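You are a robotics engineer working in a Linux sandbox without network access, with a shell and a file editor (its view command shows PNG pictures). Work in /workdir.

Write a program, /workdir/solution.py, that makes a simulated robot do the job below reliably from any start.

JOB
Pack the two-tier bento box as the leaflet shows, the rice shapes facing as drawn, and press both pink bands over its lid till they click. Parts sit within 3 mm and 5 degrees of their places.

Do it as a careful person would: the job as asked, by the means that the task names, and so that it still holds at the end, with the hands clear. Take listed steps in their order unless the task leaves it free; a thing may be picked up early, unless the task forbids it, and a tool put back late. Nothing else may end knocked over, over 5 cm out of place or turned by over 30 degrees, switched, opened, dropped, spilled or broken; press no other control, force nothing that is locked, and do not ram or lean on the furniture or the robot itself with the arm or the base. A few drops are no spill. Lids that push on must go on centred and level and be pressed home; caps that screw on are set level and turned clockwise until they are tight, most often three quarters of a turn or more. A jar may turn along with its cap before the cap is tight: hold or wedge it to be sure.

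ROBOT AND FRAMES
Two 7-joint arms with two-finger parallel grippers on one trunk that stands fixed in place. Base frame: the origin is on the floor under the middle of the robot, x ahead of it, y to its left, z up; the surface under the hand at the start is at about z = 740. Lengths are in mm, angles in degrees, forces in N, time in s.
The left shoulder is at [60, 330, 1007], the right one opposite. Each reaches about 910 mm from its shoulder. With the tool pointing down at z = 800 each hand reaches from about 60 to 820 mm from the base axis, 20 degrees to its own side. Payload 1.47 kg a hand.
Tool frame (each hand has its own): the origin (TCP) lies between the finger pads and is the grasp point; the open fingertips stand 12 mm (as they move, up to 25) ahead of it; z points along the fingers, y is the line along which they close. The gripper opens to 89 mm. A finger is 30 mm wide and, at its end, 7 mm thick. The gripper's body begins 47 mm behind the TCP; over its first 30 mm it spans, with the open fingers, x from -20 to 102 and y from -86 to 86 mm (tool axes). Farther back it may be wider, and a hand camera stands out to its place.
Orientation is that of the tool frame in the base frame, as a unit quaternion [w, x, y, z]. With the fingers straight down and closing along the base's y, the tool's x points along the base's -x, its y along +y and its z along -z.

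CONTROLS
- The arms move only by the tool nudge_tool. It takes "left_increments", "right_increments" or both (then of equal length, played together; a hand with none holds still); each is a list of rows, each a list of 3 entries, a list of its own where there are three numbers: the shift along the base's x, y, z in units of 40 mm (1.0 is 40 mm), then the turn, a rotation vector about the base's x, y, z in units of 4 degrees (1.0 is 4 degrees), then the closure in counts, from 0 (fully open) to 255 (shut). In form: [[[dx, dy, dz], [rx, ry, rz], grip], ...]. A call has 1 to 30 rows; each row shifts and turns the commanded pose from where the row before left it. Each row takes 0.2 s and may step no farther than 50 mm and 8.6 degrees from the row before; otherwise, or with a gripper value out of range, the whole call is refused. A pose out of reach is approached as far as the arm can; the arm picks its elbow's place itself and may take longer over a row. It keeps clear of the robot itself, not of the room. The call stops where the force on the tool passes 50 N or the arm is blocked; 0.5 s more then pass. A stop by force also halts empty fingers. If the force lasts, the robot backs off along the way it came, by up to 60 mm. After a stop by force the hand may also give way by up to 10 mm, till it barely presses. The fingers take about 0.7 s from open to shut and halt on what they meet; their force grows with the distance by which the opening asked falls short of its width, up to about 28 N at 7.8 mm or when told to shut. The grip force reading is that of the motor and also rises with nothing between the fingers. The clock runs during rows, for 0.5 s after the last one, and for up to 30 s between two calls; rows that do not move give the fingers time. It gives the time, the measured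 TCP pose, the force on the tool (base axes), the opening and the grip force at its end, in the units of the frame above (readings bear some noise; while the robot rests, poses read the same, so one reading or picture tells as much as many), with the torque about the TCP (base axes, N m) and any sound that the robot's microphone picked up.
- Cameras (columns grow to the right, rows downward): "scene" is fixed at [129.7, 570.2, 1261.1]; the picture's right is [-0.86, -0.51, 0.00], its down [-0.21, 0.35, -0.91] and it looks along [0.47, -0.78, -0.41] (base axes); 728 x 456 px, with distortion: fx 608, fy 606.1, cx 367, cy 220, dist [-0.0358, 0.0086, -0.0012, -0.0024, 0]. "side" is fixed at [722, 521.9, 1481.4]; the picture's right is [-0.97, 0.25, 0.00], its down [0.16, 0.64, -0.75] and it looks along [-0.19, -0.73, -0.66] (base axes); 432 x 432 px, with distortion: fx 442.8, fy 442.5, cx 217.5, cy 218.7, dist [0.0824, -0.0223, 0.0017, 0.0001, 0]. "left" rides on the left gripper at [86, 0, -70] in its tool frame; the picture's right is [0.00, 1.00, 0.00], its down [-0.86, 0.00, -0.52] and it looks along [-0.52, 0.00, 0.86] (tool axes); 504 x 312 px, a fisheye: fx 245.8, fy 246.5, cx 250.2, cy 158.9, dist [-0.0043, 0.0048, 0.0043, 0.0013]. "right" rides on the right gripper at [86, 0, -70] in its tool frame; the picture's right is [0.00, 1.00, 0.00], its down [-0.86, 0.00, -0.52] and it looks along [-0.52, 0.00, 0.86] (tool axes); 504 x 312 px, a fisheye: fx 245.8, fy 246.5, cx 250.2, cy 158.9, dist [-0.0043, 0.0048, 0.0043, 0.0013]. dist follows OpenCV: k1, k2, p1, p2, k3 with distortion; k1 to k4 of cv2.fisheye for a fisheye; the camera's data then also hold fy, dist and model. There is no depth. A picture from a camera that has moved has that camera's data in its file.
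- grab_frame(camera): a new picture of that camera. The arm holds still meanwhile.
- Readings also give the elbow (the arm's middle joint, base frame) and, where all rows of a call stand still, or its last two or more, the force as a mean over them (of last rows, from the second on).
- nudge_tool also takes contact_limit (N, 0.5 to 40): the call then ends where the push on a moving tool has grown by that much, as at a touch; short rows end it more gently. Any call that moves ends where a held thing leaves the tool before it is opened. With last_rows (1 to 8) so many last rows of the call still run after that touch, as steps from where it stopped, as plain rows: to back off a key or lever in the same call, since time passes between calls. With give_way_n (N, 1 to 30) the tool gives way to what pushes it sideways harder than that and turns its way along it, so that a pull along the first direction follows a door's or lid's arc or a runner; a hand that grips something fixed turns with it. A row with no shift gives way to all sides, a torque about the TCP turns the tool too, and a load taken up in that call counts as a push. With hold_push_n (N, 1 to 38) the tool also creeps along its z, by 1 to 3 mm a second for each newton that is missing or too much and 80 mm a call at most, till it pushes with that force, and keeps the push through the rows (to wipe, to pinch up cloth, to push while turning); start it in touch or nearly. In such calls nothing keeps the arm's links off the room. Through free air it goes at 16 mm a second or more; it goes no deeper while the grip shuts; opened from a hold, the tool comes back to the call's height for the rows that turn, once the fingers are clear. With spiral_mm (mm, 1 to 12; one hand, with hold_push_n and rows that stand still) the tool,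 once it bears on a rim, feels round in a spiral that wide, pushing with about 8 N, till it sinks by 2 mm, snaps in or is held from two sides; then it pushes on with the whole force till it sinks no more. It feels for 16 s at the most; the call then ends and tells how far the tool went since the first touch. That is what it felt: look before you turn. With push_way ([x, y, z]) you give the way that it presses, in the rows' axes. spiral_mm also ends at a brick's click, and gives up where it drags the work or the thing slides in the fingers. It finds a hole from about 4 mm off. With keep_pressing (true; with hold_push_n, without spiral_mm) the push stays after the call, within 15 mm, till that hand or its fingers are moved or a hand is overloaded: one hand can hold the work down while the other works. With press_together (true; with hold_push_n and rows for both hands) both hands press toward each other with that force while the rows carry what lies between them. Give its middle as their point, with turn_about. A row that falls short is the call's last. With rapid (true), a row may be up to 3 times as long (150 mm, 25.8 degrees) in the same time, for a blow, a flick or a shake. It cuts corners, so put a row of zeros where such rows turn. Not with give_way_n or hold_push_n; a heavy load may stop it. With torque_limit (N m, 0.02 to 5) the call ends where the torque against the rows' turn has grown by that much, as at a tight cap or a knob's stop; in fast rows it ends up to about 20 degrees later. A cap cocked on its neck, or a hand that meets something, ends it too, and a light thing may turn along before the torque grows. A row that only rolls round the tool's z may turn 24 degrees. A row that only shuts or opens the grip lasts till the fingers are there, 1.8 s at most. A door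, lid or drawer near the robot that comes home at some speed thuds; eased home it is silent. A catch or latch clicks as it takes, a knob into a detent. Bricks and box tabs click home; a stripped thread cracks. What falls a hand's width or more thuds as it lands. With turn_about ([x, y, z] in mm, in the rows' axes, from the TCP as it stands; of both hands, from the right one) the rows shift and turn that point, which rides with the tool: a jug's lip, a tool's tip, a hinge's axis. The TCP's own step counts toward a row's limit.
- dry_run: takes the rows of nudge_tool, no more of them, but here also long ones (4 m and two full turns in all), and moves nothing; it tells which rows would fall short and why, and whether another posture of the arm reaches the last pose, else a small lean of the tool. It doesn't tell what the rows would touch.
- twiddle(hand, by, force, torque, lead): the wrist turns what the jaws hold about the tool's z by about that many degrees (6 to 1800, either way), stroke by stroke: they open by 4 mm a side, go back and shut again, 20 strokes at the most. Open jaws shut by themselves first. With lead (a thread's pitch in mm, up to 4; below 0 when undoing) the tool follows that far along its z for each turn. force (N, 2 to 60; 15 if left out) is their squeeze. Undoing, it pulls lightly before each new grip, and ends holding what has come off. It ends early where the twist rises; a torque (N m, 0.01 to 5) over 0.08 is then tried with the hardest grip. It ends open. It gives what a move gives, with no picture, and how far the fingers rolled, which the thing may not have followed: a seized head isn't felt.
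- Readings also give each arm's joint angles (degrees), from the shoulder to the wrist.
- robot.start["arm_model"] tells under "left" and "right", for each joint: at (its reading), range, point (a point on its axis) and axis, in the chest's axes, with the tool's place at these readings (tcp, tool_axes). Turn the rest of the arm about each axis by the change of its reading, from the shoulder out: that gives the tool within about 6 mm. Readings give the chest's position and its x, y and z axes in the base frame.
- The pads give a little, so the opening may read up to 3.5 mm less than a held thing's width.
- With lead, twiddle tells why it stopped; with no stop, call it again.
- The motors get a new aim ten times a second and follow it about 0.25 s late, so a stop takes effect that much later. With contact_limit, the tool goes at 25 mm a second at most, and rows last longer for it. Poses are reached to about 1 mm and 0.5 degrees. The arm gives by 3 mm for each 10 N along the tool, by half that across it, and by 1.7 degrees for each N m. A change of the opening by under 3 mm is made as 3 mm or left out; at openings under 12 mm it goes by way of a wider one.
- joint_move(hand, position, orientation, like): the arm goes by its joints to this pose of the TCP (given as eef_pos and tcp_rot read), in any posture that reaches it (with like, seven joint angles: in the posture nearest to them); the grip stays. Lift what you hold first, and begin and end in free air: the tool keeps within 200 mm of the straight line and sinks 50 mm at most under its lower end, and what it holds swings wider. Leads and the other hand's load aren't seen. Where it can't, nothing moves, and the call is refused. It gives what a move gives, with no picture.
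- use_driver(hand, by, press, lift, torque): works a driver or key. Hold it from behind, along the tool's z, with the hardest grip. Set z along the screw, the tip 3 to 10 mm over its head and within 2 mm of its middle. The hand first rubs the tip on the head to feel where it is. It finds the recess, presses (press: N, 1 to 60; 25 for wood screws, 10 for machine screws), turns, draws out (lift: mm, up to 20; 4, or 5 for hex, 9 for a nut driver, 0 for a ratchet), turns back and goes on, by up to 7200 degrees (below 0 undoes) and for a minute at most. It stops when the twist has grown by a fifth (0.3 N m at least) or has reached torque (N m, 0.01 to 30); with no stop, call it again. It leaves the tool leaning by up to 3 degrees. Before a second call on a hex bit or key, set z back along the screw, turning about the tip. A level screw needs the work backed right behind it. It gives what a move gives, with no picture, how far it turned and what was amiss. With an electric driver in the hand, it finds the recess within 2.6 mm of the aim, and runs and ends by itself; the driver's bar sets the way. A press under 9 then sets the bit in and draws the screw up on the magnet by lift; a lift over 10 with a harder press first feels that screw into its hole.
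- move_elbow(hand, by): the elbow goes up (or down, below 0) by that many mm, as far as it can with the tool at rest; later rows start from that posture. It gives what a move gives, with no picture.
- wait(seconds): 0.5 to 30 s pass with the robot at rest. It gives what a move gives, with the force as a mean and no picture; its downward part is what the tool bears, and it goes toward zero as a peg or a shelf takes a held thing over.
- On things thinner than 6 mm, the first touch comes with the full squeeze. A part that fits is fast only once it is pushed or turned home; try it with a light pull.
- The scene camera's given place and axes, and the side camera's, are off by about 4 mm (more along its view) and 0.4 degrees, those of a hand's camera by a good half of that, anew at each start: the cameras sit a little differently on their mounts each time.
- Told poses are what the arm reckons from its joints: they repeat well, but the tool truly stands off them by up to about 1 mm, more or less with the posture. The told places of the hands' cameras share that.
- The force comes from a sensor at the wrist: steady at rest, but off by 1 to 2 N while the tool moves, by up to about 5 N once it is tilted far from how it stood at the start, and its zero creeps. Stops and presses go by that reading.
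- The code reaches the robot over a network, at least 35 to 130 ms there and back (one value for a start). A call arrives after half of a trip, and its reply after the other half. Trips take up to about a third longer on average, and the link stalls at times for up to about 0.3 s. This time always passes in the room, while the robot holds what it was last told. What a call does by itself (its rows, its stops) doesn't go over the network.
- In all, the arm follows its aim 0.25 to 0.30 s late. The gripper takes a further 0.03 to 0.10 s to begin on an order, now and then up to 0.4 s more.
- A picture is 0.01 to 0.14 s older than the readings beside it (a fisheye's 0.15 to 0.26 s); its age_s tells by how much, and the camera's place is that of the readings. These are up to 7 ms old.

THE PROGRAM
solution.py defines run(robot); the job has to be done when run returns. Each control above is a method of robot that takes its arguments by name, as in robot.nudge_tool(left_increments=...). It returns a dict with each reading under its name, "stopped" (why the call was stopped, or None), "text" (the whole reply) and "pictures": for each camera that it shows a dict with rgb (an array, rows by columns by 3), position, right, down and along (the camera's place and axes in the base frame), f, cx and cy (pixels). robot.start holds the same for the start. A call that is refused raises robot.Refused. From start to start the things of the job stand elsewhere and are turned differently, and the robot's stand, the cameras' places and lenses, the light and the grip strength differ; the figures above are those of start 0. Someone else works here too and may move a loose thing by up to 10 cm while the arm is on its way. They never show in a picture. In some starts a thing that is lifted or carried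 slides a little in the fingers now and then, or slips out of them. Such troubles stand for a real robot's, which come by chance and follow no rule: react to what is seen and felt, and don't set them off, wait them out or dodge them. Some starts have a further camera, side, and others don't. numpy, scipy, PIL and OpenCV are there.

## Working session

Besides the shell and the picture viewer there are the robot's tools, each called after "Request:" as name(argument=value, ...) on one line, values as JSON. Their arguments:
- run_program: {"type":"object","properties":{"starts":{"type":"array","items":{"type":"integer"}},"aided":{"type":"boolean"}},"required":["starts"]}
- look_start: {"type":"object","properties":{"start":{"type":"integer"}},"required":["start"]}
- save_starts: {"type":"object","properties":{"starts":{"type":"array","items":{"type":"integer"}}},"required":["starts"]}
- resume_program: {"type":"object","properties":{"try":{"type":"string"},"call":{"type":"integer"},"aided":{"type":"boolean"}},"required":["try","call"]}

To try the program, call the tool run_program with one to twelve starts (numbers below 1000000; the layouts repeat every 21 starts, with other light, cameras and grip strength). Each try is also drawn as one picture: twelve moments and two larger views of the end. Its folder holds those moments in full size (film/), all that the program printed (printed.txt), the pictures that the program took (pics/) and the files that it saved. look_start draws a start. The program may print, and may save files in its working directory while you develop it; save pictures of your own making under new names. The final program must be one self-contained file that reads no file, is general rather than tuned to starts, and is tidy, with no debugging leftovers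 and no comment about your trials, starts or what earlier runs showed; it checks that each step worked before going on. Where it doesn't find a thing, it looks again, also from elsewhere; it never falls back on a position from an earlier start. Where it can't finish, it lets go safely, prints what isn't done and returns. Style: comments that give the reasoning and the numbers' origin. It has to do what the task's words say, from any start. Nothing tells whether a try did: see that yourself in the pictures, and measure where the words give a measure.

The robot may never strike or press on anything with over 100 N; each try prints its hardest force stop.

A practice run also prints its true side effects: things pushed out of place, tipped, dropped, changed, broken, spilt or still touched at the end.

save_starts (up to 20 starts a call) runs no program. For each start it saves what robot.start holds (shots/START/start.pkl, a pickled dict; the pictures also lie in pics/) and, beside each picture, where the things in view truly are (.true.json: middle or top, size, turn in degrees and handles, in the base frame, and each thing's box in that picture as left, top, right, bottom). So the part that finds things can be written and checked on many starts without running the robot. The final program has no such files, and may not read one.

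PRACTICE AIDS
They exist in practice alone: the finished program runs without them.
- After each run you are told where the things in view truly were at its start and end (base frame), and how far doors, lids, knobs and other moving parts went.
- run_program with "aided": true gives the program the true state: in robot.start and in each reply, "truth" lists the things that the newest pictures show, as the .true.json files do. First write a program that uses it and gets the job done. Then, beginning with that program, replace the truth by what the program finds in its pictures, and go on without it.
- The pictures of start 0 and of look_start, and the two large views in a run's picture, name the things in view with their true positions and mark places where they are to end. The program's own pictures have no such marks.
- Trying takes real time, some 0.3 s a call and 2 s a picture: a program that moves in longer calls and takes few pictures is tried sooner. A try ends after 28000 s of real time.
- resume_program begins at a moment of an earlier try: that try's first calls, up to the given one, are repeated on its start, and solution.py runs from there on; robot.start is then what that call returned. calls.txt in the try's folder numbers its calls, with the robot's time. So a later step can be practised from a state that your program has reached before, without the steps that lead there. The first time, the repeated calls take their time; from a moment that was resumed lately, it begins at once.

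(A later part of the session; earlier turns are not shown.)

Request:
run_program(starts=[135,136,137,138,139,140,141,142,143,144,145,146], aided=true)

```text
start 135: the program ran to its end; ended at 1620 s after 1067 calls; force stops 0; side effects: none; picture: runs/069_start135/film.png
truly, at the start (base frame, mm): bento box middle [670.0, -125.0, 763.0], turned -90.0 degrees; upper bento tier middle [512.0, 61.0, 766.0], turned 81.0 degrees; bento lid middle [800.0, -125.0, 760.0], turned -92.0 degrees; green divider middle [747.0, 167.0, 764.0], turned -95.0 degrees; green divider middle [743.0, 128.0, 764.0], turned -95.0 degrees; green divider middle [740.0, 88.0, 764.0], turned -95.0 degrees; green divider middle [736.0, 48.0, 764.0], turned -95.0 degrees; heart onigiri middle [523.0, -317.0, 762.0], turned 168.0 degrees; heart onigiri middle [690.0, -466.0, 753.0], turned 21.0 degrees; triangle onigiri middle [384.0, -293.0, 753.0], turned 124.0 degrees; orange food cup middle [394.0, -132.0, 750.0], turned 8.0 degrees; omelette roll middle [776.0, -325.0, 762.0], turned -1.0 degrees; orange food cup middle [772.0, -436.0, 759.0], turned 3.0 degrees; omelette roll middle [700.0, -391.0, 762.0], turned 53.0 degrees; cherry tomato middle [827.0, -270.0, 761.0], turned -150.0 degrees; meatball middle [462.0, -379.0, 752.0], turned -111.0 degrees
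truly, at the end (base frame, mm): bento box middle [300.0, 31.0, 762.0], turned -91.0 degrees; upper bento tier middle [300.0, 32.0, 804.0], turned 89.0 degrees; bento lid middle [300.0, 32.0, 843.0], turned -91.0 degrees; green divider middle [300.0, 3.0, 805.0], turned -91.0 degrees; green divider middle [301.0, 60.0, 805.0], turned -91.0 degrees; green divider middle [300.0, 2.0, 761.0], turned 89.0 degrees; green divider middle [299.0, 59.0, 760.0], turned 89.0 degrees; heart onigiri middle [300.0, 89.0, 757.0], turned -91.0 degrees; heart onigiri middle [298.0, -28.0, 757.0], turned -90.0 degrees; triangle onigiri middle [298.0, 27.0, 757.0], turned 148.0 degrees; orange food cup middle [322.0, 90.0, 799.0], turned 127.0 degrees; omelette roll middle [278.0, 32.0, 802.0], turned -151.0 degrees; orange food cup middle [279.0, 91.0, 799.0], turned -117.0 degrees; omelette roll middle [322.0, 32.0, 802.0], turned 54.0 degrees; cherry tomato middle [279.0, 89.0, 805.0], turned -120.0 degrees; meatball middle [323.0, 88.0, 805.0], turned -20.0 degrees
Packed, and both bands clicked. No part measures over 1.2 mm or 1.1 degrees off.
end 1620s calls 1067 pics 144 real 1411

start 136: the program ran to its end; ended at 1424 s after 1000 calls; force stops 0; side effects: none; picture: runs/069_start136/film.png
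truly, at the start (base frame, mm): bento box middle [665.0, -146.0, 763.0], turned -89.0 degrees; upper bento tier middle [737.0, 129.0, 766.0], turned -76.0 degrees; bento lid middle [785.0, -108.0, 760.0], turned -90.0 degrees; green divider middle [568.0, 149.0, 764.0], turned -77.0 degrees; green divider middle [577.0, 110.0, 764.0], turned -77.0 degrees; green divider middle [586.0, 71.0, 764.0], turned -77.0 degrees; green divider middle [595.0, 32.0, 764.0], turned -77.0 degrees; heart onigiri middle [718.0, -281.0, 762.0], turned 41.0 degrees; heart onigiri middle [430.0, -265.0, 753.0], turned -177.0 degrees; triangle onigiri middle [629.0, -437.0, 762.0], turned 108.0 degrees; orange food cup middle [506.0, -212.0, 750.0], turned 114.0 degrees; omelette roll middle [386.0, -335.0, 753.0], turned 164.0 degrees; orange food cup middle [763.0, -429.0, 759.0], turned 80.0 degrees; omelette roll middle [820.0, -312.0, 762.0], turned -152.0 degrees; cherry tomato middle [398.0, -182.0, 752.0], turned 139.0 degrees; meatball middle [530.0, -418.0, 761.0], turned -127.0 degrees
truly, at the end (base frame, mm): bento box middle [340.0, -14.0, 762.0], turned -90.0 degrees; upper bento tier middle [340.0, -14.0, 804.0], turned -90.0 degrees; bento lid middle [340.0, -14.0, 843.0], turned 90.0 degrees; green divider middle [341.0, -43.0, 805.0], turned -90.0 degrees; green divider middle [341.0, 15.0, 805.0], turned -90.0 degrees; green divider middle [339.0, -43.0, 760.0], turned -90.0 degrees; green divider middle [340.0, 14.0, 760.0], turned -90.0 degrees; heart onigiri middle [339.0, -72.0, 757.0], turned -91.0 degrees; heart onigiri middle [340.0, 42.0, 757.0], turned -91.0 degrees; triangle onigiri middle [338.0, -17.0, 757.0], turned 149.0 degrees; orange food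 cup middle [361.0, 43.0, 799.0], turned -142.0 degrees; omelette roll middle [362.0, -14.0, 802.0], turned -169.0 degrees; orange food cup middle [318.0, 42.0, 799.0], turned -41.0 degrees; omelette roll middle [318.0, -14.0, 802.0], turned 88.0 degrees; cherry tomato middle [320.0, 43.0, 805.0], turned -141.0 degrees; meatball middle [362.0, 43.0, 805.0], turned -169.0 degrees
Packed, and both bands clicked. No part measures over 1.4 mm or 1.0 degrees off.
end 1424s calls 1000 pics 140 real 1245

start 137: the program ran to its end; ended at 1644 s after 1148 calls; force stops 0; side effects: none; picture: runs/069_start137/film.png
truly, at the start (base frame, mm): bento box middle [670.0, -175.0, 763.0], turned -90.0 degrees; upper bento tier middle [676.0, 81.0, 766.0], turned -78.0 degrees; bento lid middle [800.0, -175.0, 760.0], turned -92.0 degrees; green divider middle [495.0, 47.0, 764.0], turned -99.0 degrees; green divider middle [489.0, 8.0, 764.0], turned -99.0 degrees; green divider middle [483.0, -32.0, 764.0], turned -99.0 degrees; green divider middle [477.0, -71.0, 764.0], turned -99.0 degrees; heart onigiri middle [476.0, -277.0, 753.0], turned 56.0 degrees; heart onigiri middle [544.0, -435.0, 762.0], turned 84.0 degrees; triangle onigiri middle [357.0, -317.0, 753.0], turned 28.0 degrees; orange food cup middle [652.0, -314.0, 759.0], turned 131.0 degrees; omelette roll middle [678.0, -522.0, 753.0], turned -64.0 degrees; orange food cup middle [566.0, -347.0, 759.0], turned -102.0 degrees; omelette roll middle [385.0, -468.0, 753.0], turned -33.0 degrees; cherry tomato middle [591.0, -537.0, 752.0], turned -105.0 degrees; meatball middle [553.0, -261.0, 752.0], turned -85.0 degrees
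truly, at the end (base frame, mm): bento box middle [322.0, -41.0, 762.0], turned -92.0 degrees; upper bento tier middle [322.0, -41.0, 804.0], turned -92.0 degrees; bento lid middle [322.0, -41.0, 843.0], turned 88.0 degrees; green divider middle [322.0, -69.0, 805.0], turned -92.0 degrees; green divider middle [323.0, -12.0, 805.0], turned -92.0 degrees; green divider middle [322.0, -69.0, 760.0], turned -92.0 degrees; green divider middle [322.0, -13.0, 760.0], turned -92.0 degrees; heart onigiri middle [322.0, 16.0, 757.0], turned -92.0 degrees; heart onigiri middle [320.0, -98.0, 757.0], turned -90.0 degrees; triangle onigiri middle [321.0, -37.0, 757.0], turned 28.0 degrees; orange food cup middle [302.0, 17.0, 799.0], turned -37.0 degrees; omelette roll middle [301.0, -40.0, 802.0], turned -65.0 degrees; orange food cup middle [346.0, 17.0, 799.0], turned 121.0 degrees; omelette roll middle [344.0, -42.0, 802.0], turned -56.0 degrees; cherry tomato middle [302.0, 18.0, 805.0], turned -110.0 degrees; meatball middle [345.0, 16.0, 805.0], turned -13.0 degrees
Packed, and both bands clicked. No part measures over 1.8 mm or 1.2 degrees off.
end 1644s calls 1148 pics 161 real 1450

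start 138: the program ran to its end; ended at 1395 s after 989 calls; force stops 0; side effects: none; picture: runs/069_start138/film.png
truly, at the start (base frame, mm): bento box middle [464.0, 35.0, 762.0], turned -180.0 degrees; upper bento tier middle [789.0, 164.0, 766.0], turned 175.0 degrees; bento lid middle [801.0, -148.0, 760.0], turned -91.0 degrees; green divider middle [620.0, 145.0, 764.0], turned -90.0 degrees; green divider middle [620.0, 105.0, 764.0], turned -90.0 degrees; green divider middle [620.0, 65.0, 764.0], turned -90.0 degrees; green divider middle [620.0, 25.0, 764.0], turned -90.0 degrees; heart onigiri middle [561.0, -265.0, 762.0], turned -113.0 degrees; heart onigiri middle [707.0, -218.0, 753.0], turned 57.0 degrees; triangle onigiri middle [605.0, -377.0, 762.0], turned 109.0 degrees; orange food cup middle [641.0, -75.0, 750.0], turned 65.0 degrees; omelette roll middle [678.0, -147.0, 753.0], turned -118.0 degrees; orange food cup middle [652.0, -455.0, 755.0], turned -92.0 degrees; omelette roll middle [506.0, -441.0, 758.0], turned -163.0 degrees; cherry tomato middle [744.0, -416.0, 761.0], turned -71.0 degrees; meatball middle [459.0, -312.0, 752.0], turned 158.0 degrees
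truly, at the end (base frame, mm): bento box middle [340.0, -38.0, 762.0], turned -91.0 degrees; upper bento tier middle [340.0, -38.0, 804.0], turned 88.0 degrees; bento lid middle [340.0, -38.0, 843.0], turned 88.0 degrees; green divider middle [339.0, -67.0, 805.0], turned -92.0 degrees; green divider middle [341.0, -10.0, 805.0], turned -92.0 degrees; green divider middle [339.0, -66.0, 760.0], turned -91.0 degrees; green divider middle [340.0, -9.0, 760.0], turned -91.0 degrees; heart onigiri middle [341.0, 19.0, 757.0], turned -90.0 degrees; heart onigiri middle [338.0, -95.0, 757.0], turned -91.0 degrees; triangle onigiri middle [338.0, -41.0, 757.0], turned 149.0 degrees; orange food cup middle [363.0, 19.0, 799.0], turned -27.0 degrees; omelette roll middle [361.0, -39.0, 802.0], turned -165.0 degrees; orange food cup middle [320.0, 19.0, 799.0], turned -76.0 degrees; omelette roll middle [318.0, -38.0, 802.0], turned -58.0 degrees; cherry tomato middle [320.0, 20.0, 805.0], turned -58.0 degrees; meatball middle [362.0, 18.0, 805.0], turned 170.0 degrees
Packed, and both bands clicked. No part measures over 1.1 mm or 0.9 degrees off.
end 1395s calls 989 pics 130 real 1237

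start 139: the program ran to its end; ended at 1529 s after 1085 calls; force stops 0; side effects: none; picture: runs/069_start139/film.png
truly, at the start (base frame, mm): bento box middle [670.0, -125.0, 763.0], turned -90.0 degrees; upper bento tier middle [740.0, 123.0, 766.0], turned -52.0 degrees; bento lid middle [800.0, -125.0, 760.0], turned -92.0 degrees; green divider middle [530.0, 161.0, 764.0], turned -61.0 degrees; green divider middle [549.0, 126.0, 764.0], turned -61.0 degrees; green divider middle [568.0, 91.0, 764.0], turned -61.0 degrees; green divider middle [587.0, 56.0, 764.0], turned -61.0 degrees; heart onigiri middle [439.0, -198.0, 753.0], turned -86.0 degrees; heart onigiri middle [559.0, -343.0, 762.0], turned -176.0 degrees; triangle onigiri middle [644.0, -409.0, 762.0], turned 35.0 degrees; orange food cup middle [458.0, -389.0, 750.0], turned -73.0 degrees; omelette roll middle [435.0, -327.0, 753.0], turned -177.0 degrees; orange food cup middle [762.0, -405.0, 759.0], turned -14.0 degrees; omelette roll middle [644.0, -286.0, 762.0], turned -107.0 degrees; cherry tomato middle [871.0, -389.0, 752.0], turned -22.0 degrees; meatball middle [801.0, -227.0, 753.0], turned -173.0 degrees
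truly, at the end (base frame, mm): bento box middle [339.0, -35.0, 762.0], turned -90.0 degrees; upper bento tier middle [339.0, -34.0, 804.0], turned -90.0 degrees; bento lid middle [339.0, -34.0, 843.0], turned -90.0 degrees; green divider middle [340.0, -63.0, 805.0], turned -90.0 degrees; green divider middle [339.0, -6.0, 805.0], turned -90.0 degrees; green divider middle [339.0, -6.0, 760.0], turned -90.0 degrees; green divider middle [339.0, -62.0, 760.0], turned -90.0 degrees; heart onigiri middle [339.0, 23.0, 757.0], turned -90.0 degrees; heart onigiri middle [339.0, -91.0, 757.0], turned -90.0 degrees; triangle onigiri middle [343.0, -34.0, 757.0], turned -90.0 degrees; orange food cup middle [360.0, 23.0, 799.0], turned 168.0 degrees; omelette roll middle [361.0, -34.0, 802.0], turned -31.0 degrees; orange food cup middle [317.0, 23.0, 799.0], turned -133.0 degrees; omelette roll middle [317.0, -34.0, 802.0], turned -149.0 degrees; cherry tomato middle [317.0, 22.0, 805.0], turned -47.0 degrees; meatball middle [357.0, 21.0, 806.0], turned 20.0 degrees
Packed, and both bands clicked. No part measures over 1.5 mm or 1.3 degrees off.
end 1529s calls 1085 pics 152 real 1395

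start 140: the program ran to its end; ended at 2866 s after 2037 calls; force stops 0; side effects: none; picture: runs/069_start140/film.png
truly, at the start (base frame, mm): bento box middle [674.0, -228.0, 763.0], turned -90.0 degrees; upper bento tier middle [766.0, 6.0, 766.0], turned 100.0 degrees; bento lid middle [798.0, -209.0, 760.0], turned -89.0 degrees; green divider middle [556.0, 33.0, 764.0], turned -54.0 degrees; green divider middle [580.0, 0.0, 764.0], turned -54.0 degrees; green divider middle [604.0, -32.0, 764.0], turned -54.0 degrees; green divider middle [627.0, -64.0, 764.0], turned -54.0 degrees; heart onigiri middle [414.0, -328.0, 753.0], turned 126.0 degrees; heart onigiri middle [484.0, -492.0, 756.0], turned -128.0 degrees; triangle onigiri middle [534.0, -414.0, 762.0], turned 65.0 degrees; orange food cup middle [629.0, -389.0, 759.0], turned -90.0 degrees; omelette roll middle [655.0, -469.0, 762.0], turned 42.0 degrees; orange food cup middle [720.0, -352.0, 756.0], turned 125.0 degrees; omelette roll middle [718.0, -497.0, 762.0], turned 87.0 degrees; cherry tomato middle [836.0, -543.0, 752.0], turned -150.0 degrees; meatball middle [728.0, -570.0, 752.0], turned 50.0 degrees
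truly, at the end (base frame, mm): bento box middle [338.0, -33.0, 762.0], turned -90.0 degrees; upper bento tier middle [338.0, -33.0, 804.0], turned 90.0 degrees; bento lid middle [338.0, -33.0, 843.0], turned 89.0 degrees; green divider middle [338.0, -4.0, 760.0], turned -90.0 degrees; green divider middle [338.0, -61.0, 760.0], turned -90.0 degrees; green divider middle [338.0, -4.0, 805.0], turned -90.0 degrees; green divider middle [339.0, -60.0, 805.0], turned -90.0 degrees; heart onigiri middle [339.0, 24.0, 757.0], turned -90.0 degrees; heart onigiri middle [338.0, -89.0, 757.0], turned -90.0 degrees; triangle onigiri middle [337.0, -36.0, 757.0], turned 149.0 degrees; orange food cup middle [361.0, 24.0, 799.0], turned 135.0 degrees; omelette roll middle [359.0, -33.0, 802.0], turned 176.0 degrees; orange food cup middle [317.0, 24.0, 799.0], turned -100.0 degrees; omelette roll middle [316.0, -33.0, 802.0], turned 131.0 degrees; cherry tomato middle [317.0, 25.0, 805.0], turned 89.0 degrees; meatball middle [360.0, 24.0, 805.0], turned 4.0 degrees
Giving up: no hand can take the band.
Not packed: band, band.
end 2866s calls 2037 pics 300 real 2376

start 141: the program ran to its end; ended at 2044 s after 1484 calls; force stops 0; side effects: none; picture: runs/069_start141/film.png
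truly, at the start (base frame, mm): bento box middle [672.0, -157.0, 763.0], turned -94.0 degrees; upper bento tier middle [476.0, 41.0, 766.0], turned -61.0 degrees; bento lid middle [798.0, -147.0, 760.0], turned -91.0 degrees; green divider middle [649.0, 144.0, 764.0], turned -79.0 degrees; green divider middle [657.0, 105.0, 764.0], turned -79.0 degrees; green divider middle [664.0, 66.0, 764.0], turned -79.0 degrees; green divider middle [672.0, 26.0, 764.0], turned -79.0 degrees; heart onigiri middle [581.0, -299.0, 759.0], turned 9.0 degrees; heart onigiri middle [530.0, -504.0, 758.0], turned -3.0 degrees; triangle onigiri middle [437.0, -133.0, 753.0], turned 55.0 degrees; orange food cup middle [474.0, -300.0, 750.0], turned 74.0 degrees; omelette roll middle [399.0, -247.0, 753.0], turned -16.0 degrees; orange food cup middle [682.0, -322.0, 759.0], turned -26.0 degrees; omelette roll middle [722.0, -413.0, 762.0], turned 106.0 degrees; cherry tomato middle [639.0, -516.0, 752.0], turned -33.0 degrees; meatball middle [851.0, -492.0, 753.0], turned 61.0 degrees
truly, at the end (base frame, mm): bento box middle [302.0, -63.0, 762.0], turned -90.0 degrees; upper bento tier middle [303.0, -62.0, 804.0], turned -90.0 degrees; bento lid middle [303.0, -63.0, 843.0], turned 90.0 degrees; green divider middle [302.0, -91.0, 805.0], turned -90.0 degrees; green divider middle [303.0, -34.0, 805.0], turned -90.0 degrees; green divider middle [303.0, -92.0, 760.0], turned -90.0 degrees; green divider middle [302.0, -34.0, 760.0], turned 90.0 degrees; heart onigiri middle [302.0, -7.0, 757.0], turned -90.0 degrees; heart onigiri middle [301.0, -120.0, 757.0], turned -91.0 degrees; triangle onigiri middle [300.0, -68.0, 757.0], turned 150.0 degrees; orange food cup middle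 [324.0, -6.0, 799.0], turned -138.0 degrees; omelette roll middle [324.0, -63.0, 802.0], turned 120.0 degrees; orange food cup middle [280.0, -5.0, 799.0], turned 139.0 degrees; omelette roll middle [281.0, -63.0, 802.0], turned -147.0 degrees; cherry tomato middle [281.0, -6.0, 805.0], turned -56.0 degrees; meatball middle [326.0, -6.0, 806.0], turned -122.0 degrees
Packed, and both bands clicked. No part measures over 1.8 mm or 0.6 degrees off.
end 2044s calls 1484 pics 213 real 1757

start 142: the program ran to its end; ended at 1498 s after 1076 calls; force stops 0; side effects: none; picture: runs/069_start142/film.png
truly, at the start (base frame, mm): bento box middle [673.0, -120.0, 763.0], turned -91.0 degrees; upper bento tier middle [747.0, 95.0, 766.0], turned 93.0 degrees; bento lid middle [800.0, -125.0, 760.0], turned -92.0 degrees; green divider middle [639.0, 140.0, 764.0], turned -119.0 degrees; green divider middle [619.0, 105.0, 764.0], turned -119.0 degrees; green divider middle [600.0, 70.0, 764.0], turned -119.0 degrees; green divider middle [580.0, 35.0, 764.0], turned -119.0 degrees; heart onigiri middle [389.0, -410.0, 753.0], turned 17.0 degrees; heart onigiri middle [568.0, -230.0, 761.0], turned -62.0 degrees; triangle onigiri middle [382.0, -190.0, 753.0], turned -30.0 degrees; orange food cup middle [827.0, -389.0, 759.0], turned -18.0 degrees; omelette roll middle [692.0, -270.0, 762.0], turned 36.0 degrees; orange food cup middle [358.0, -306.0, 750.0], turned -104.0 degrees; omelette roll middle [614.0, -327.0, 762.0], turned 42.0 degrees; cherry tomato middle [554.0, -323.0, 761.0], turned -137.0 degrees; meatball middle [708.0, -461.0, 752.0], turned 166.0 degrees
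truly, at the end (base frame, mm): bento box middle [343.0, -15.0, 762.0], turned -91.0 degrees; upper bento tier middle [343.0, -15.0, 804.0], turned 88.0 degrees; bento lid middle [344.0, -14.0, 843.0], turned -92.0 degrees; green divider middle [343.0, -44.0, 805.0], turned -92.0 degrees; green divider middle [345.0, 14.0, 805.0], turned -92.0 degrees; green divider middle [343.0, -43.0, 760.0], turned -92.0 degrees; green divider middle [344.0, 14.0, 760.0], turned -91.0 degrees; heart onigiri middle [342.0, -71.0, 757.0], turned -91.0 degrees; heart onigiri middle [345.0, 42.0, 757.0], turned -92.0 degrees; triangle onigiri middle [348.0, -16.0, 757.0], turned -91.0 degrees; orange food cup middle [323.0, 43.0, 799.0], turned -155.0 degrees; omelette roll middle [322.0, -15.0, 802.0], turned -13.0 degrees; orange food cup middle [367.0, 42.0, 799.0], turned 165.0 degrees; omelette roll middle [365.0, -15.0, 802.0], turned 99.0 degrees; cherry tomato middle [323.0, 43.0, 805.0], turned -167.0 degrees; meatball middle [366.0, 42.0, 805.0], turned -80.0 degrees
Packed, and both bands clicked. No part measures over 1.4 mm or 0.4 degrees off.
end 1498s calls 1076 pics 167 real 1294

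start 143: the program ran to its end; ended at 1576 s after 1094 calls; force stops 0; side effects: none; picture: runs/069_start143/film.png
truly, at the start (base frame, mm): bento box middle [670.0, -128.0, 763.0], turned -88.0 degrees; upper bento tier middle [771.0, 129.0, 766.0], turned -75.0 degrees; bento lid middle [797.0, -101.0, 760.0], turned -88.0 degrees; green divider middle [582.0, 148.0, 764.0], turned -57.0 degrees; green divider middle [604.0, 114.0, 764.0], turned -57.0 degrees; green divider middle [626.0, 81.0, 764.0], turned -57.0 degrees; green divider middle [647.0, 47.0, 764.0], turned -57.0 degrees; heart onigiri middle [882.0, -381.0, 753.0], turned 148.0 degrees; heart onigiri middle [375.0, -219.0, 753.0], turned -87.0 degrees; triangle onigiri middle [584.0, -418.0, 762.0], turned 36.0 degrees; orange food cup middle [389.0, -285.0, 750.0], turned -129.0 degrees; omelette roll middle [432.0, -452.0, 753.0], turned -56.0 degrees; orange food cup middle [756.0, -285.0, 759.0], turned -22.0 degrees; omelette roll middle [650.0, -410.0, 762.0], turned 80.0 degrees; cherry tomato middle [673.0, -467.0, 752.0], turned 7.0 degrees; meatball middle [474.0, -267.0, 752.0], turned -40.0 degrees
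truly, at the end (base frame, mm): bento box middle [341.0, -18.0, 762.0], turned -89.0 degrees; upper bento tier middle [341.0, -18.0, 804.0], turned -89.0 degrees; bento lid middle [340.0, -18.0, 843.0], turned 91.0 degrees; green divider middle [340.0, 10.0, 760.0], turned -89.0 degrees; green divider middle [341.0, -47.0, 760.0], turned -89.0 degrees; green divider middle [341.0, 11.0, 805.0], turned -89.0 degrees; green divider middle [342.0, -47.0, 805.0], turned -89.0 degrees; heart onigiri middle [341.0, -76.0, 757.0], turned -89.0 degrees; heart onigiri middle [339.0, 39.0, 757.0], turned -88.0 degrees; triangle onigiri middle [345.0, -19.0, 757.0], turned -89.0 degrees; orange food cup middle [361.0, 39.0, 799.0], turned 128.0 degrees; omelette roll middle [362.0, -19.0, 802.0], turned -39.0 degrees; orange food cup middle [318.0, 37.0, 799.0], turned -156.0 degrees; omelette roll middle [318.0, -18.0, 802.0], turned 8.0 degrees; cherry tomato middle [319.0, 38.0, 805.0], turned -8.0 degrees; meatball middle [361.0, 40.0, 805.0], turned -23.0 degrees
Packed, and both bands clicked. No part measures over 1.4 mm or 0.6 degrees off.
end 1576s calls 1094 pics 151 real 1381

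start 144: the program ran to its end; ended at 2055 s after 1418 calls; force stops 0; side effects: none; picture: runs/069_start144/film.png
truly, at the start (base frame, mm): bento box middle [670.0, -125.0, 763.0], turned -90.0 degrees; upper bento tier middle [739.0, 129.0, 766.0], turned -88.0 degrees; bento lid middle [795.0, -120.0, 760.0], turned -93.0 degrees; green divider middle [576.0, 122.0, 764.0], turned -71.0 degrees; green divider middle [589.0, 84.0, 764.0], turned -71.0 degrees; green divider middle [601.0, 46.0, 764.0], turned -71.0 degrees; green divider middle [614.0, 9.0, 764.0], turned -71.0 degrees; heart onigiri middle [808.0, -285.0, 762.0], turned -10.0 degrees; heart onigiri middle [412.0, -267.0, 753.0], turned -146.0 degrees; triangle onigiri middle [551.0, -349.0, 762.0], turned -85.0 degrees; orange food cup middle [724.0, -278.0, 759.0], turned -39.0 degrees; omelette roll middle [445.0, -184.0, 753.0], turned 148.0 degrees; orange food cup middle [803.0, -425.0, 759.0], turned 95.0 degrees; omelette roll middle [929.0, -379.0, 753.0], turned -167.0 degrees; cherry tomato middle [599.0, -452.0, 752.0], turned 45.0 degrees; meatball middle [672.0, -337.0, 761.0], turned 9.0 degrees
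truly, at the end (base frame, mm): bento box middle [340.0, -38.0, 762.0], turned -91.0 degrees; upper bento tier middle [340.0, -39.0, 804.0], turned -91.0 degrees; bento lid middle [340.0, -38.0, 843.0], turned -91.0 degrees; green divider middle [340.0, -67.0, 805.0], turned -91.0 degrees; green divider middle [340.0, -67.0, 760.0], turned -91.0 degrees; green divider middle [341.0, -10.0, 760.0], turned -90.0 degrees; green divider middle [341.0, -10.0, 805.0], turned -91.0 degrees; heart onigiri middle [339.0, -96.0, 757.0], turned -91.0 degrees; heart onigiri middle [340.0, 18.0, 757.0], turned -90.0 degrees; triangle onigiri middle [338.0, -35.0, 757.0], turned 29.0 degrees; orange food cup middle [363.0, 19.0, 799.0], turned -175.0 degrees; omelette roll middle [361.0, -39.0, 802.0], turned 145.0 degrees; orange food cup middle [320.0, 20.0, 799.0], turned -24.0 degrees; omelette roll middle [318.0, -39.0, 802.0], turned -125.0 degrees; cherry tomato middle [320.0, 19.0, 805.0], turned 29.0 degrees; meatball middle [361.0, 18.0, 805.0], turned 100.0 degrees
Packed, and both bands clicked. No part measures over 1.4 mm or 2.5 degrees off.
end 2055s calls 1418 pics 232 real 1853

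start 145: the program ran to its end; ended at 3236 s after 2309 calls; force stops 0; side effects: none; picture: runs/069_start145/film.png
truly, at the start (base frame, mm): bento box middle [670.0, -125.0, 763.0], turned -90.0 degrees; upper bento tier middle [768.0, 92.0, 766.0], turned -84.0 degrees; bento lid middle [800.0, -125.0, 760.0], turned -92.0 degrees; green divider middle [624.0, 165.0, 764.0], turned -83.0 degrees; green divider middle [629.0, 126.0, 764.0], turned -83.0 degrees; green divider middle [634.0, 86.0, 764.0], turned -83.0 degrees; green divider middle [639.0, 46.0, 764.0], turned -83.0 degrees; heart onigiri middle [422.0, -16.0, 753.0], turned 63.0 degrees; heart onigiri middle [504.0, -215.0, 753.0], turned 113.0 degrees; triangle onigiri middle [563.0, -21.0, 753.0], turned -92.0 degrees; orange food cup middle [408.0, -178.0, 750.0], turned 111.0 degrees; omelette roll middle [684.0, -287.0, 762.0], turned -122.0 degrees; orange food cup middle [469.0, -293.0, 750.0], turned 66.0 degrees; omelette roll middle [676.0, -463.0, 753.0], turned 102.0 degrees; cherry tomato middle [383.0, -364.0, 752.0], turned 52.0 degrees; meatball middle [857.0, -427.0, 752.0], turned -50.0 degrees
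truly, at the end (base frame, mm): bento box middle [310.0, 74.0, 762.0], turned -48.0 degrees; upper bento tier middle [310.0, 75.0, 804.0], turned 132.0 degrees; bento lid middle [309.0, 75.0, 843.0], turned -48.0 degrees; green divider middle [291.0, 95.0, 760.0], turned -48.0 degrees; green divider middle [329.0, 53.0, 760.0], turned -48.0 degrees; green divider middle [291.0, 96.0, 805.0], turned -48.0 degrees; green divider middle [328.0, 53.0, 805.0], turned -48.0 degrees; heart onigiri middle [280.0, 121.0, 757.0], turned -52.0 degrees; heart onigiri middle [340.0, 26.0, 757.0], turned -59.0 degrees; triangle onigiri middle [322.0, 79.0, 757.0], turned -63.0 degrees; orange food cup middle [287.0, 132.0, 799.0], turned -117.0 degrees; omelette roll middle [326.0, 89.0, 802.0], turned -96.0 degrees; orange food cup middle [255.0, 102.0, 799.0], turned -28.0 degrees; omelette roll middle [294.0, 60.0, 802.0], turned -172.0 degrees; cherry tomato middle [256.0, 103.0, 805.0], turned 33.0 degrees; meatball middle [288.0, 131.0, 805.0], turned 7.0 degrees
Packed, and both bands clicked. No part measures over 1.3 mm or 1.8 degrees off.
end 3235s calls 2309 pics 331 real 2595

start 146: the program ran to its end; ended at 1543 s after 1063 calls; force stops 0; side effects: none; picture: runs/069_start146/film.png
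truly, at the start (base frame, mm): bento box middle [670.0, -125.0, 763.0], turned -90.0 degrees; upper bento tier middle [748.0, 120.0, 766.0], turned -83.0 degrees; bento lid middle [791.0, -131.0, 760.0], turned -88.0 degrees; green divider middle [600.0, 187.0, 764.0], turned -96.0 degrees; green divider middle [596.0, 148.0, 764.0], turned -96.0 degrees; green divider middle [592.0, 108.0, 764.0], turned -96.0 degrees; green divider middle [587.0, 68.0, 764.0], turned -96.0 degrees; heart onigiri middle [531.0, -37.0, 753.0], turned 162.0 degrees; heart onigiri middle [623.0, -458.0, 757.0], turned -60.0 degrees; triangle onigiri middle [527.0, -211.0, 753.0], turned -177.0 degrees; orange food cup middle [446.0, -390.0, 750.0], turned 101.0 degrees; omelette roll middle [757.0, -419.0, 762.0], turned 109.0 degrees; orange food cup middle [823.0, -406.0, 759.0], turned 98.0 degrees; omelette roll middle [581.0, -296.0, 762.0], turned 121.0 degrees; cherry tomato middle [760.0, -307.0, 761.0], turned -20.0 degrees; meatball middle [462.0, -222.0, 752.0], turned 30.0 degrees
truly, at the end (base frame, mm): bento box middle [338.0, -38.0, 762.0], turned -90.0 degrees; upper bento tier middle [338.0, -38.0, 804.0], turned -91.0 degrees; bento lid middle [338.0, -37.0, 843.0], turned -91.0 degrees; green divider middle [338.0, -66.0, 805.0], turned -91.0 degrees; green divider middle [339.0, -9.0, 805.0], turned -91.0 degrees; green divider middle [338.0, -67.0, 760.0], turned -90.0 degrees; green divider middle [339.0, -10.0, 760.0], turned -90.0 degrees; heart onigiri middle [339.0, 19.0, 757.0], turned -91.0 degrees; heart onigiri middle [337.0, -96.0, 757.0], turned -91.0 degrees; triangle onigiri middle [337.0, -34.0, 757.0], turned 30.0 degrees; orange food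 cup middle [360.0, 20.0, 799.0], turned -5.0 degrees; omelette roll middle [317.0, -38.0, 802.0], turned 139.0 degrees; orange food cup middle [317.0, 19.0, 799.0], turned -38.0 degrees; omelette roll middle [359.0, -38.0, 802.0], turned 123.0 degrees; cherry tomato middle [317.0, 19.0, 805.0], turned 11.0 degrees; meatball middle [359.0, 18.0, 805.0], turned 150.0 degrees
Packed, and both bands clicked. No part measures over 1.7 mm or 0.3 degrees off.
end 1543s calls 1063 pics 154 real 1304
```

```bash
cd /workdir; OMP_NUM_THREADS=1 python sm.py 069 900
```

```text
## 135 1613s worst 2.2 onigiri BAD [] own: fish1.1 pot1.2 band1.1 band0.4
   
## 136 1417s worst 1.5 tomato BAD [] own: fish1.4 pot1.3 band0.3 band0.3
   836:jaws missed tomato
## 137 1638s worst 2.0 onigiri BAD [] own: fish1.1 pot1.8 band0.1 band0.1
   120:box has slipped out; 152:box has moved; 281:FEEL divider True; 622:divider has slipped out; 706:FEEL divider True
## 138 1390s worst 1.0 onigiri BAD [] own: fish1.1 pot0.8 band0. band0.2
   
## 139 1528s worst 4.0 meatball BAD ['meatball 4.0 y0 t0'] own: fish0.6 pot1.5 band0.2 band0.5
   247:heart has moved; 634:FEEL divider True; 1395:band has slipped out
## 140 2859s worst 1.6 divider BAD [] own: fish0.6 pot1.3 bandNone
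   1307:lid has moved; 1464:band is not in its place; 1570:no hand can take bandx13
## 141 2038s worst 1.8 meatball BAD [] own: fish0.9 pot1.8 band0. band0.7
   173:divider has slipped out; 267:FEEL divider True; 1107:tomato has slipped out; 1595:jaws missed meatballx2; 1816:something is in way at lid
## 142 1492s worst 1.7 divider BAD [] own: fish1. pot0.5 band0.8 band0.3
   801:meatball has slipped out; 1388:FEEL lid True
## 143 1571s worst 1.7 cup BAD [] own: fish1.1 pot1.4 band0.2 band0.
   614:FEEL divider True; 1024:jaws missed roll; 1363:lid has slipped out; 1460:FEEL lid True
## 144 2050s worst 1.7 cup BAD [] own: fish1. pot1.4 band0.1 band1.3
   912:something is in way at rollx4; 1110:no hand can take rollx6; 1584:DRAG fish cake; 1787:band has slipped outx3
## 145 3231s worst 9.9 onigiri BAD ['heart 9.4 y4 t0', 'heart 9.9 y11 t0', 'trian 8.9 y15 t0'] own: fish0.8 pot0.9 band0.8 band1.3
   182:divider does not go in; 256:divider has moved; 361:divider does not go inx4; 833:FEEL tier Falsex5; 1070:tier is not in its place; 1104:FEEL tier Falsex5; 1332:tier is not in its place; 1365:FEEL tier Falsex5; 1593:tier is not in its place; 1625:FEEL tier Falsex4; 1793:tier has moved; 1870:box is not to be seenx4; 2079:FEEL tier False; 2092:tier has moved; 2161:FEEL tier False; 2255:divider does not go inx2
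## 146 1537s worst 1.4 onigiri BAD [] own: fish1.2 pot0.5 band0.1 band1.
   104:box has moved; 834:meatball has slipped out
```

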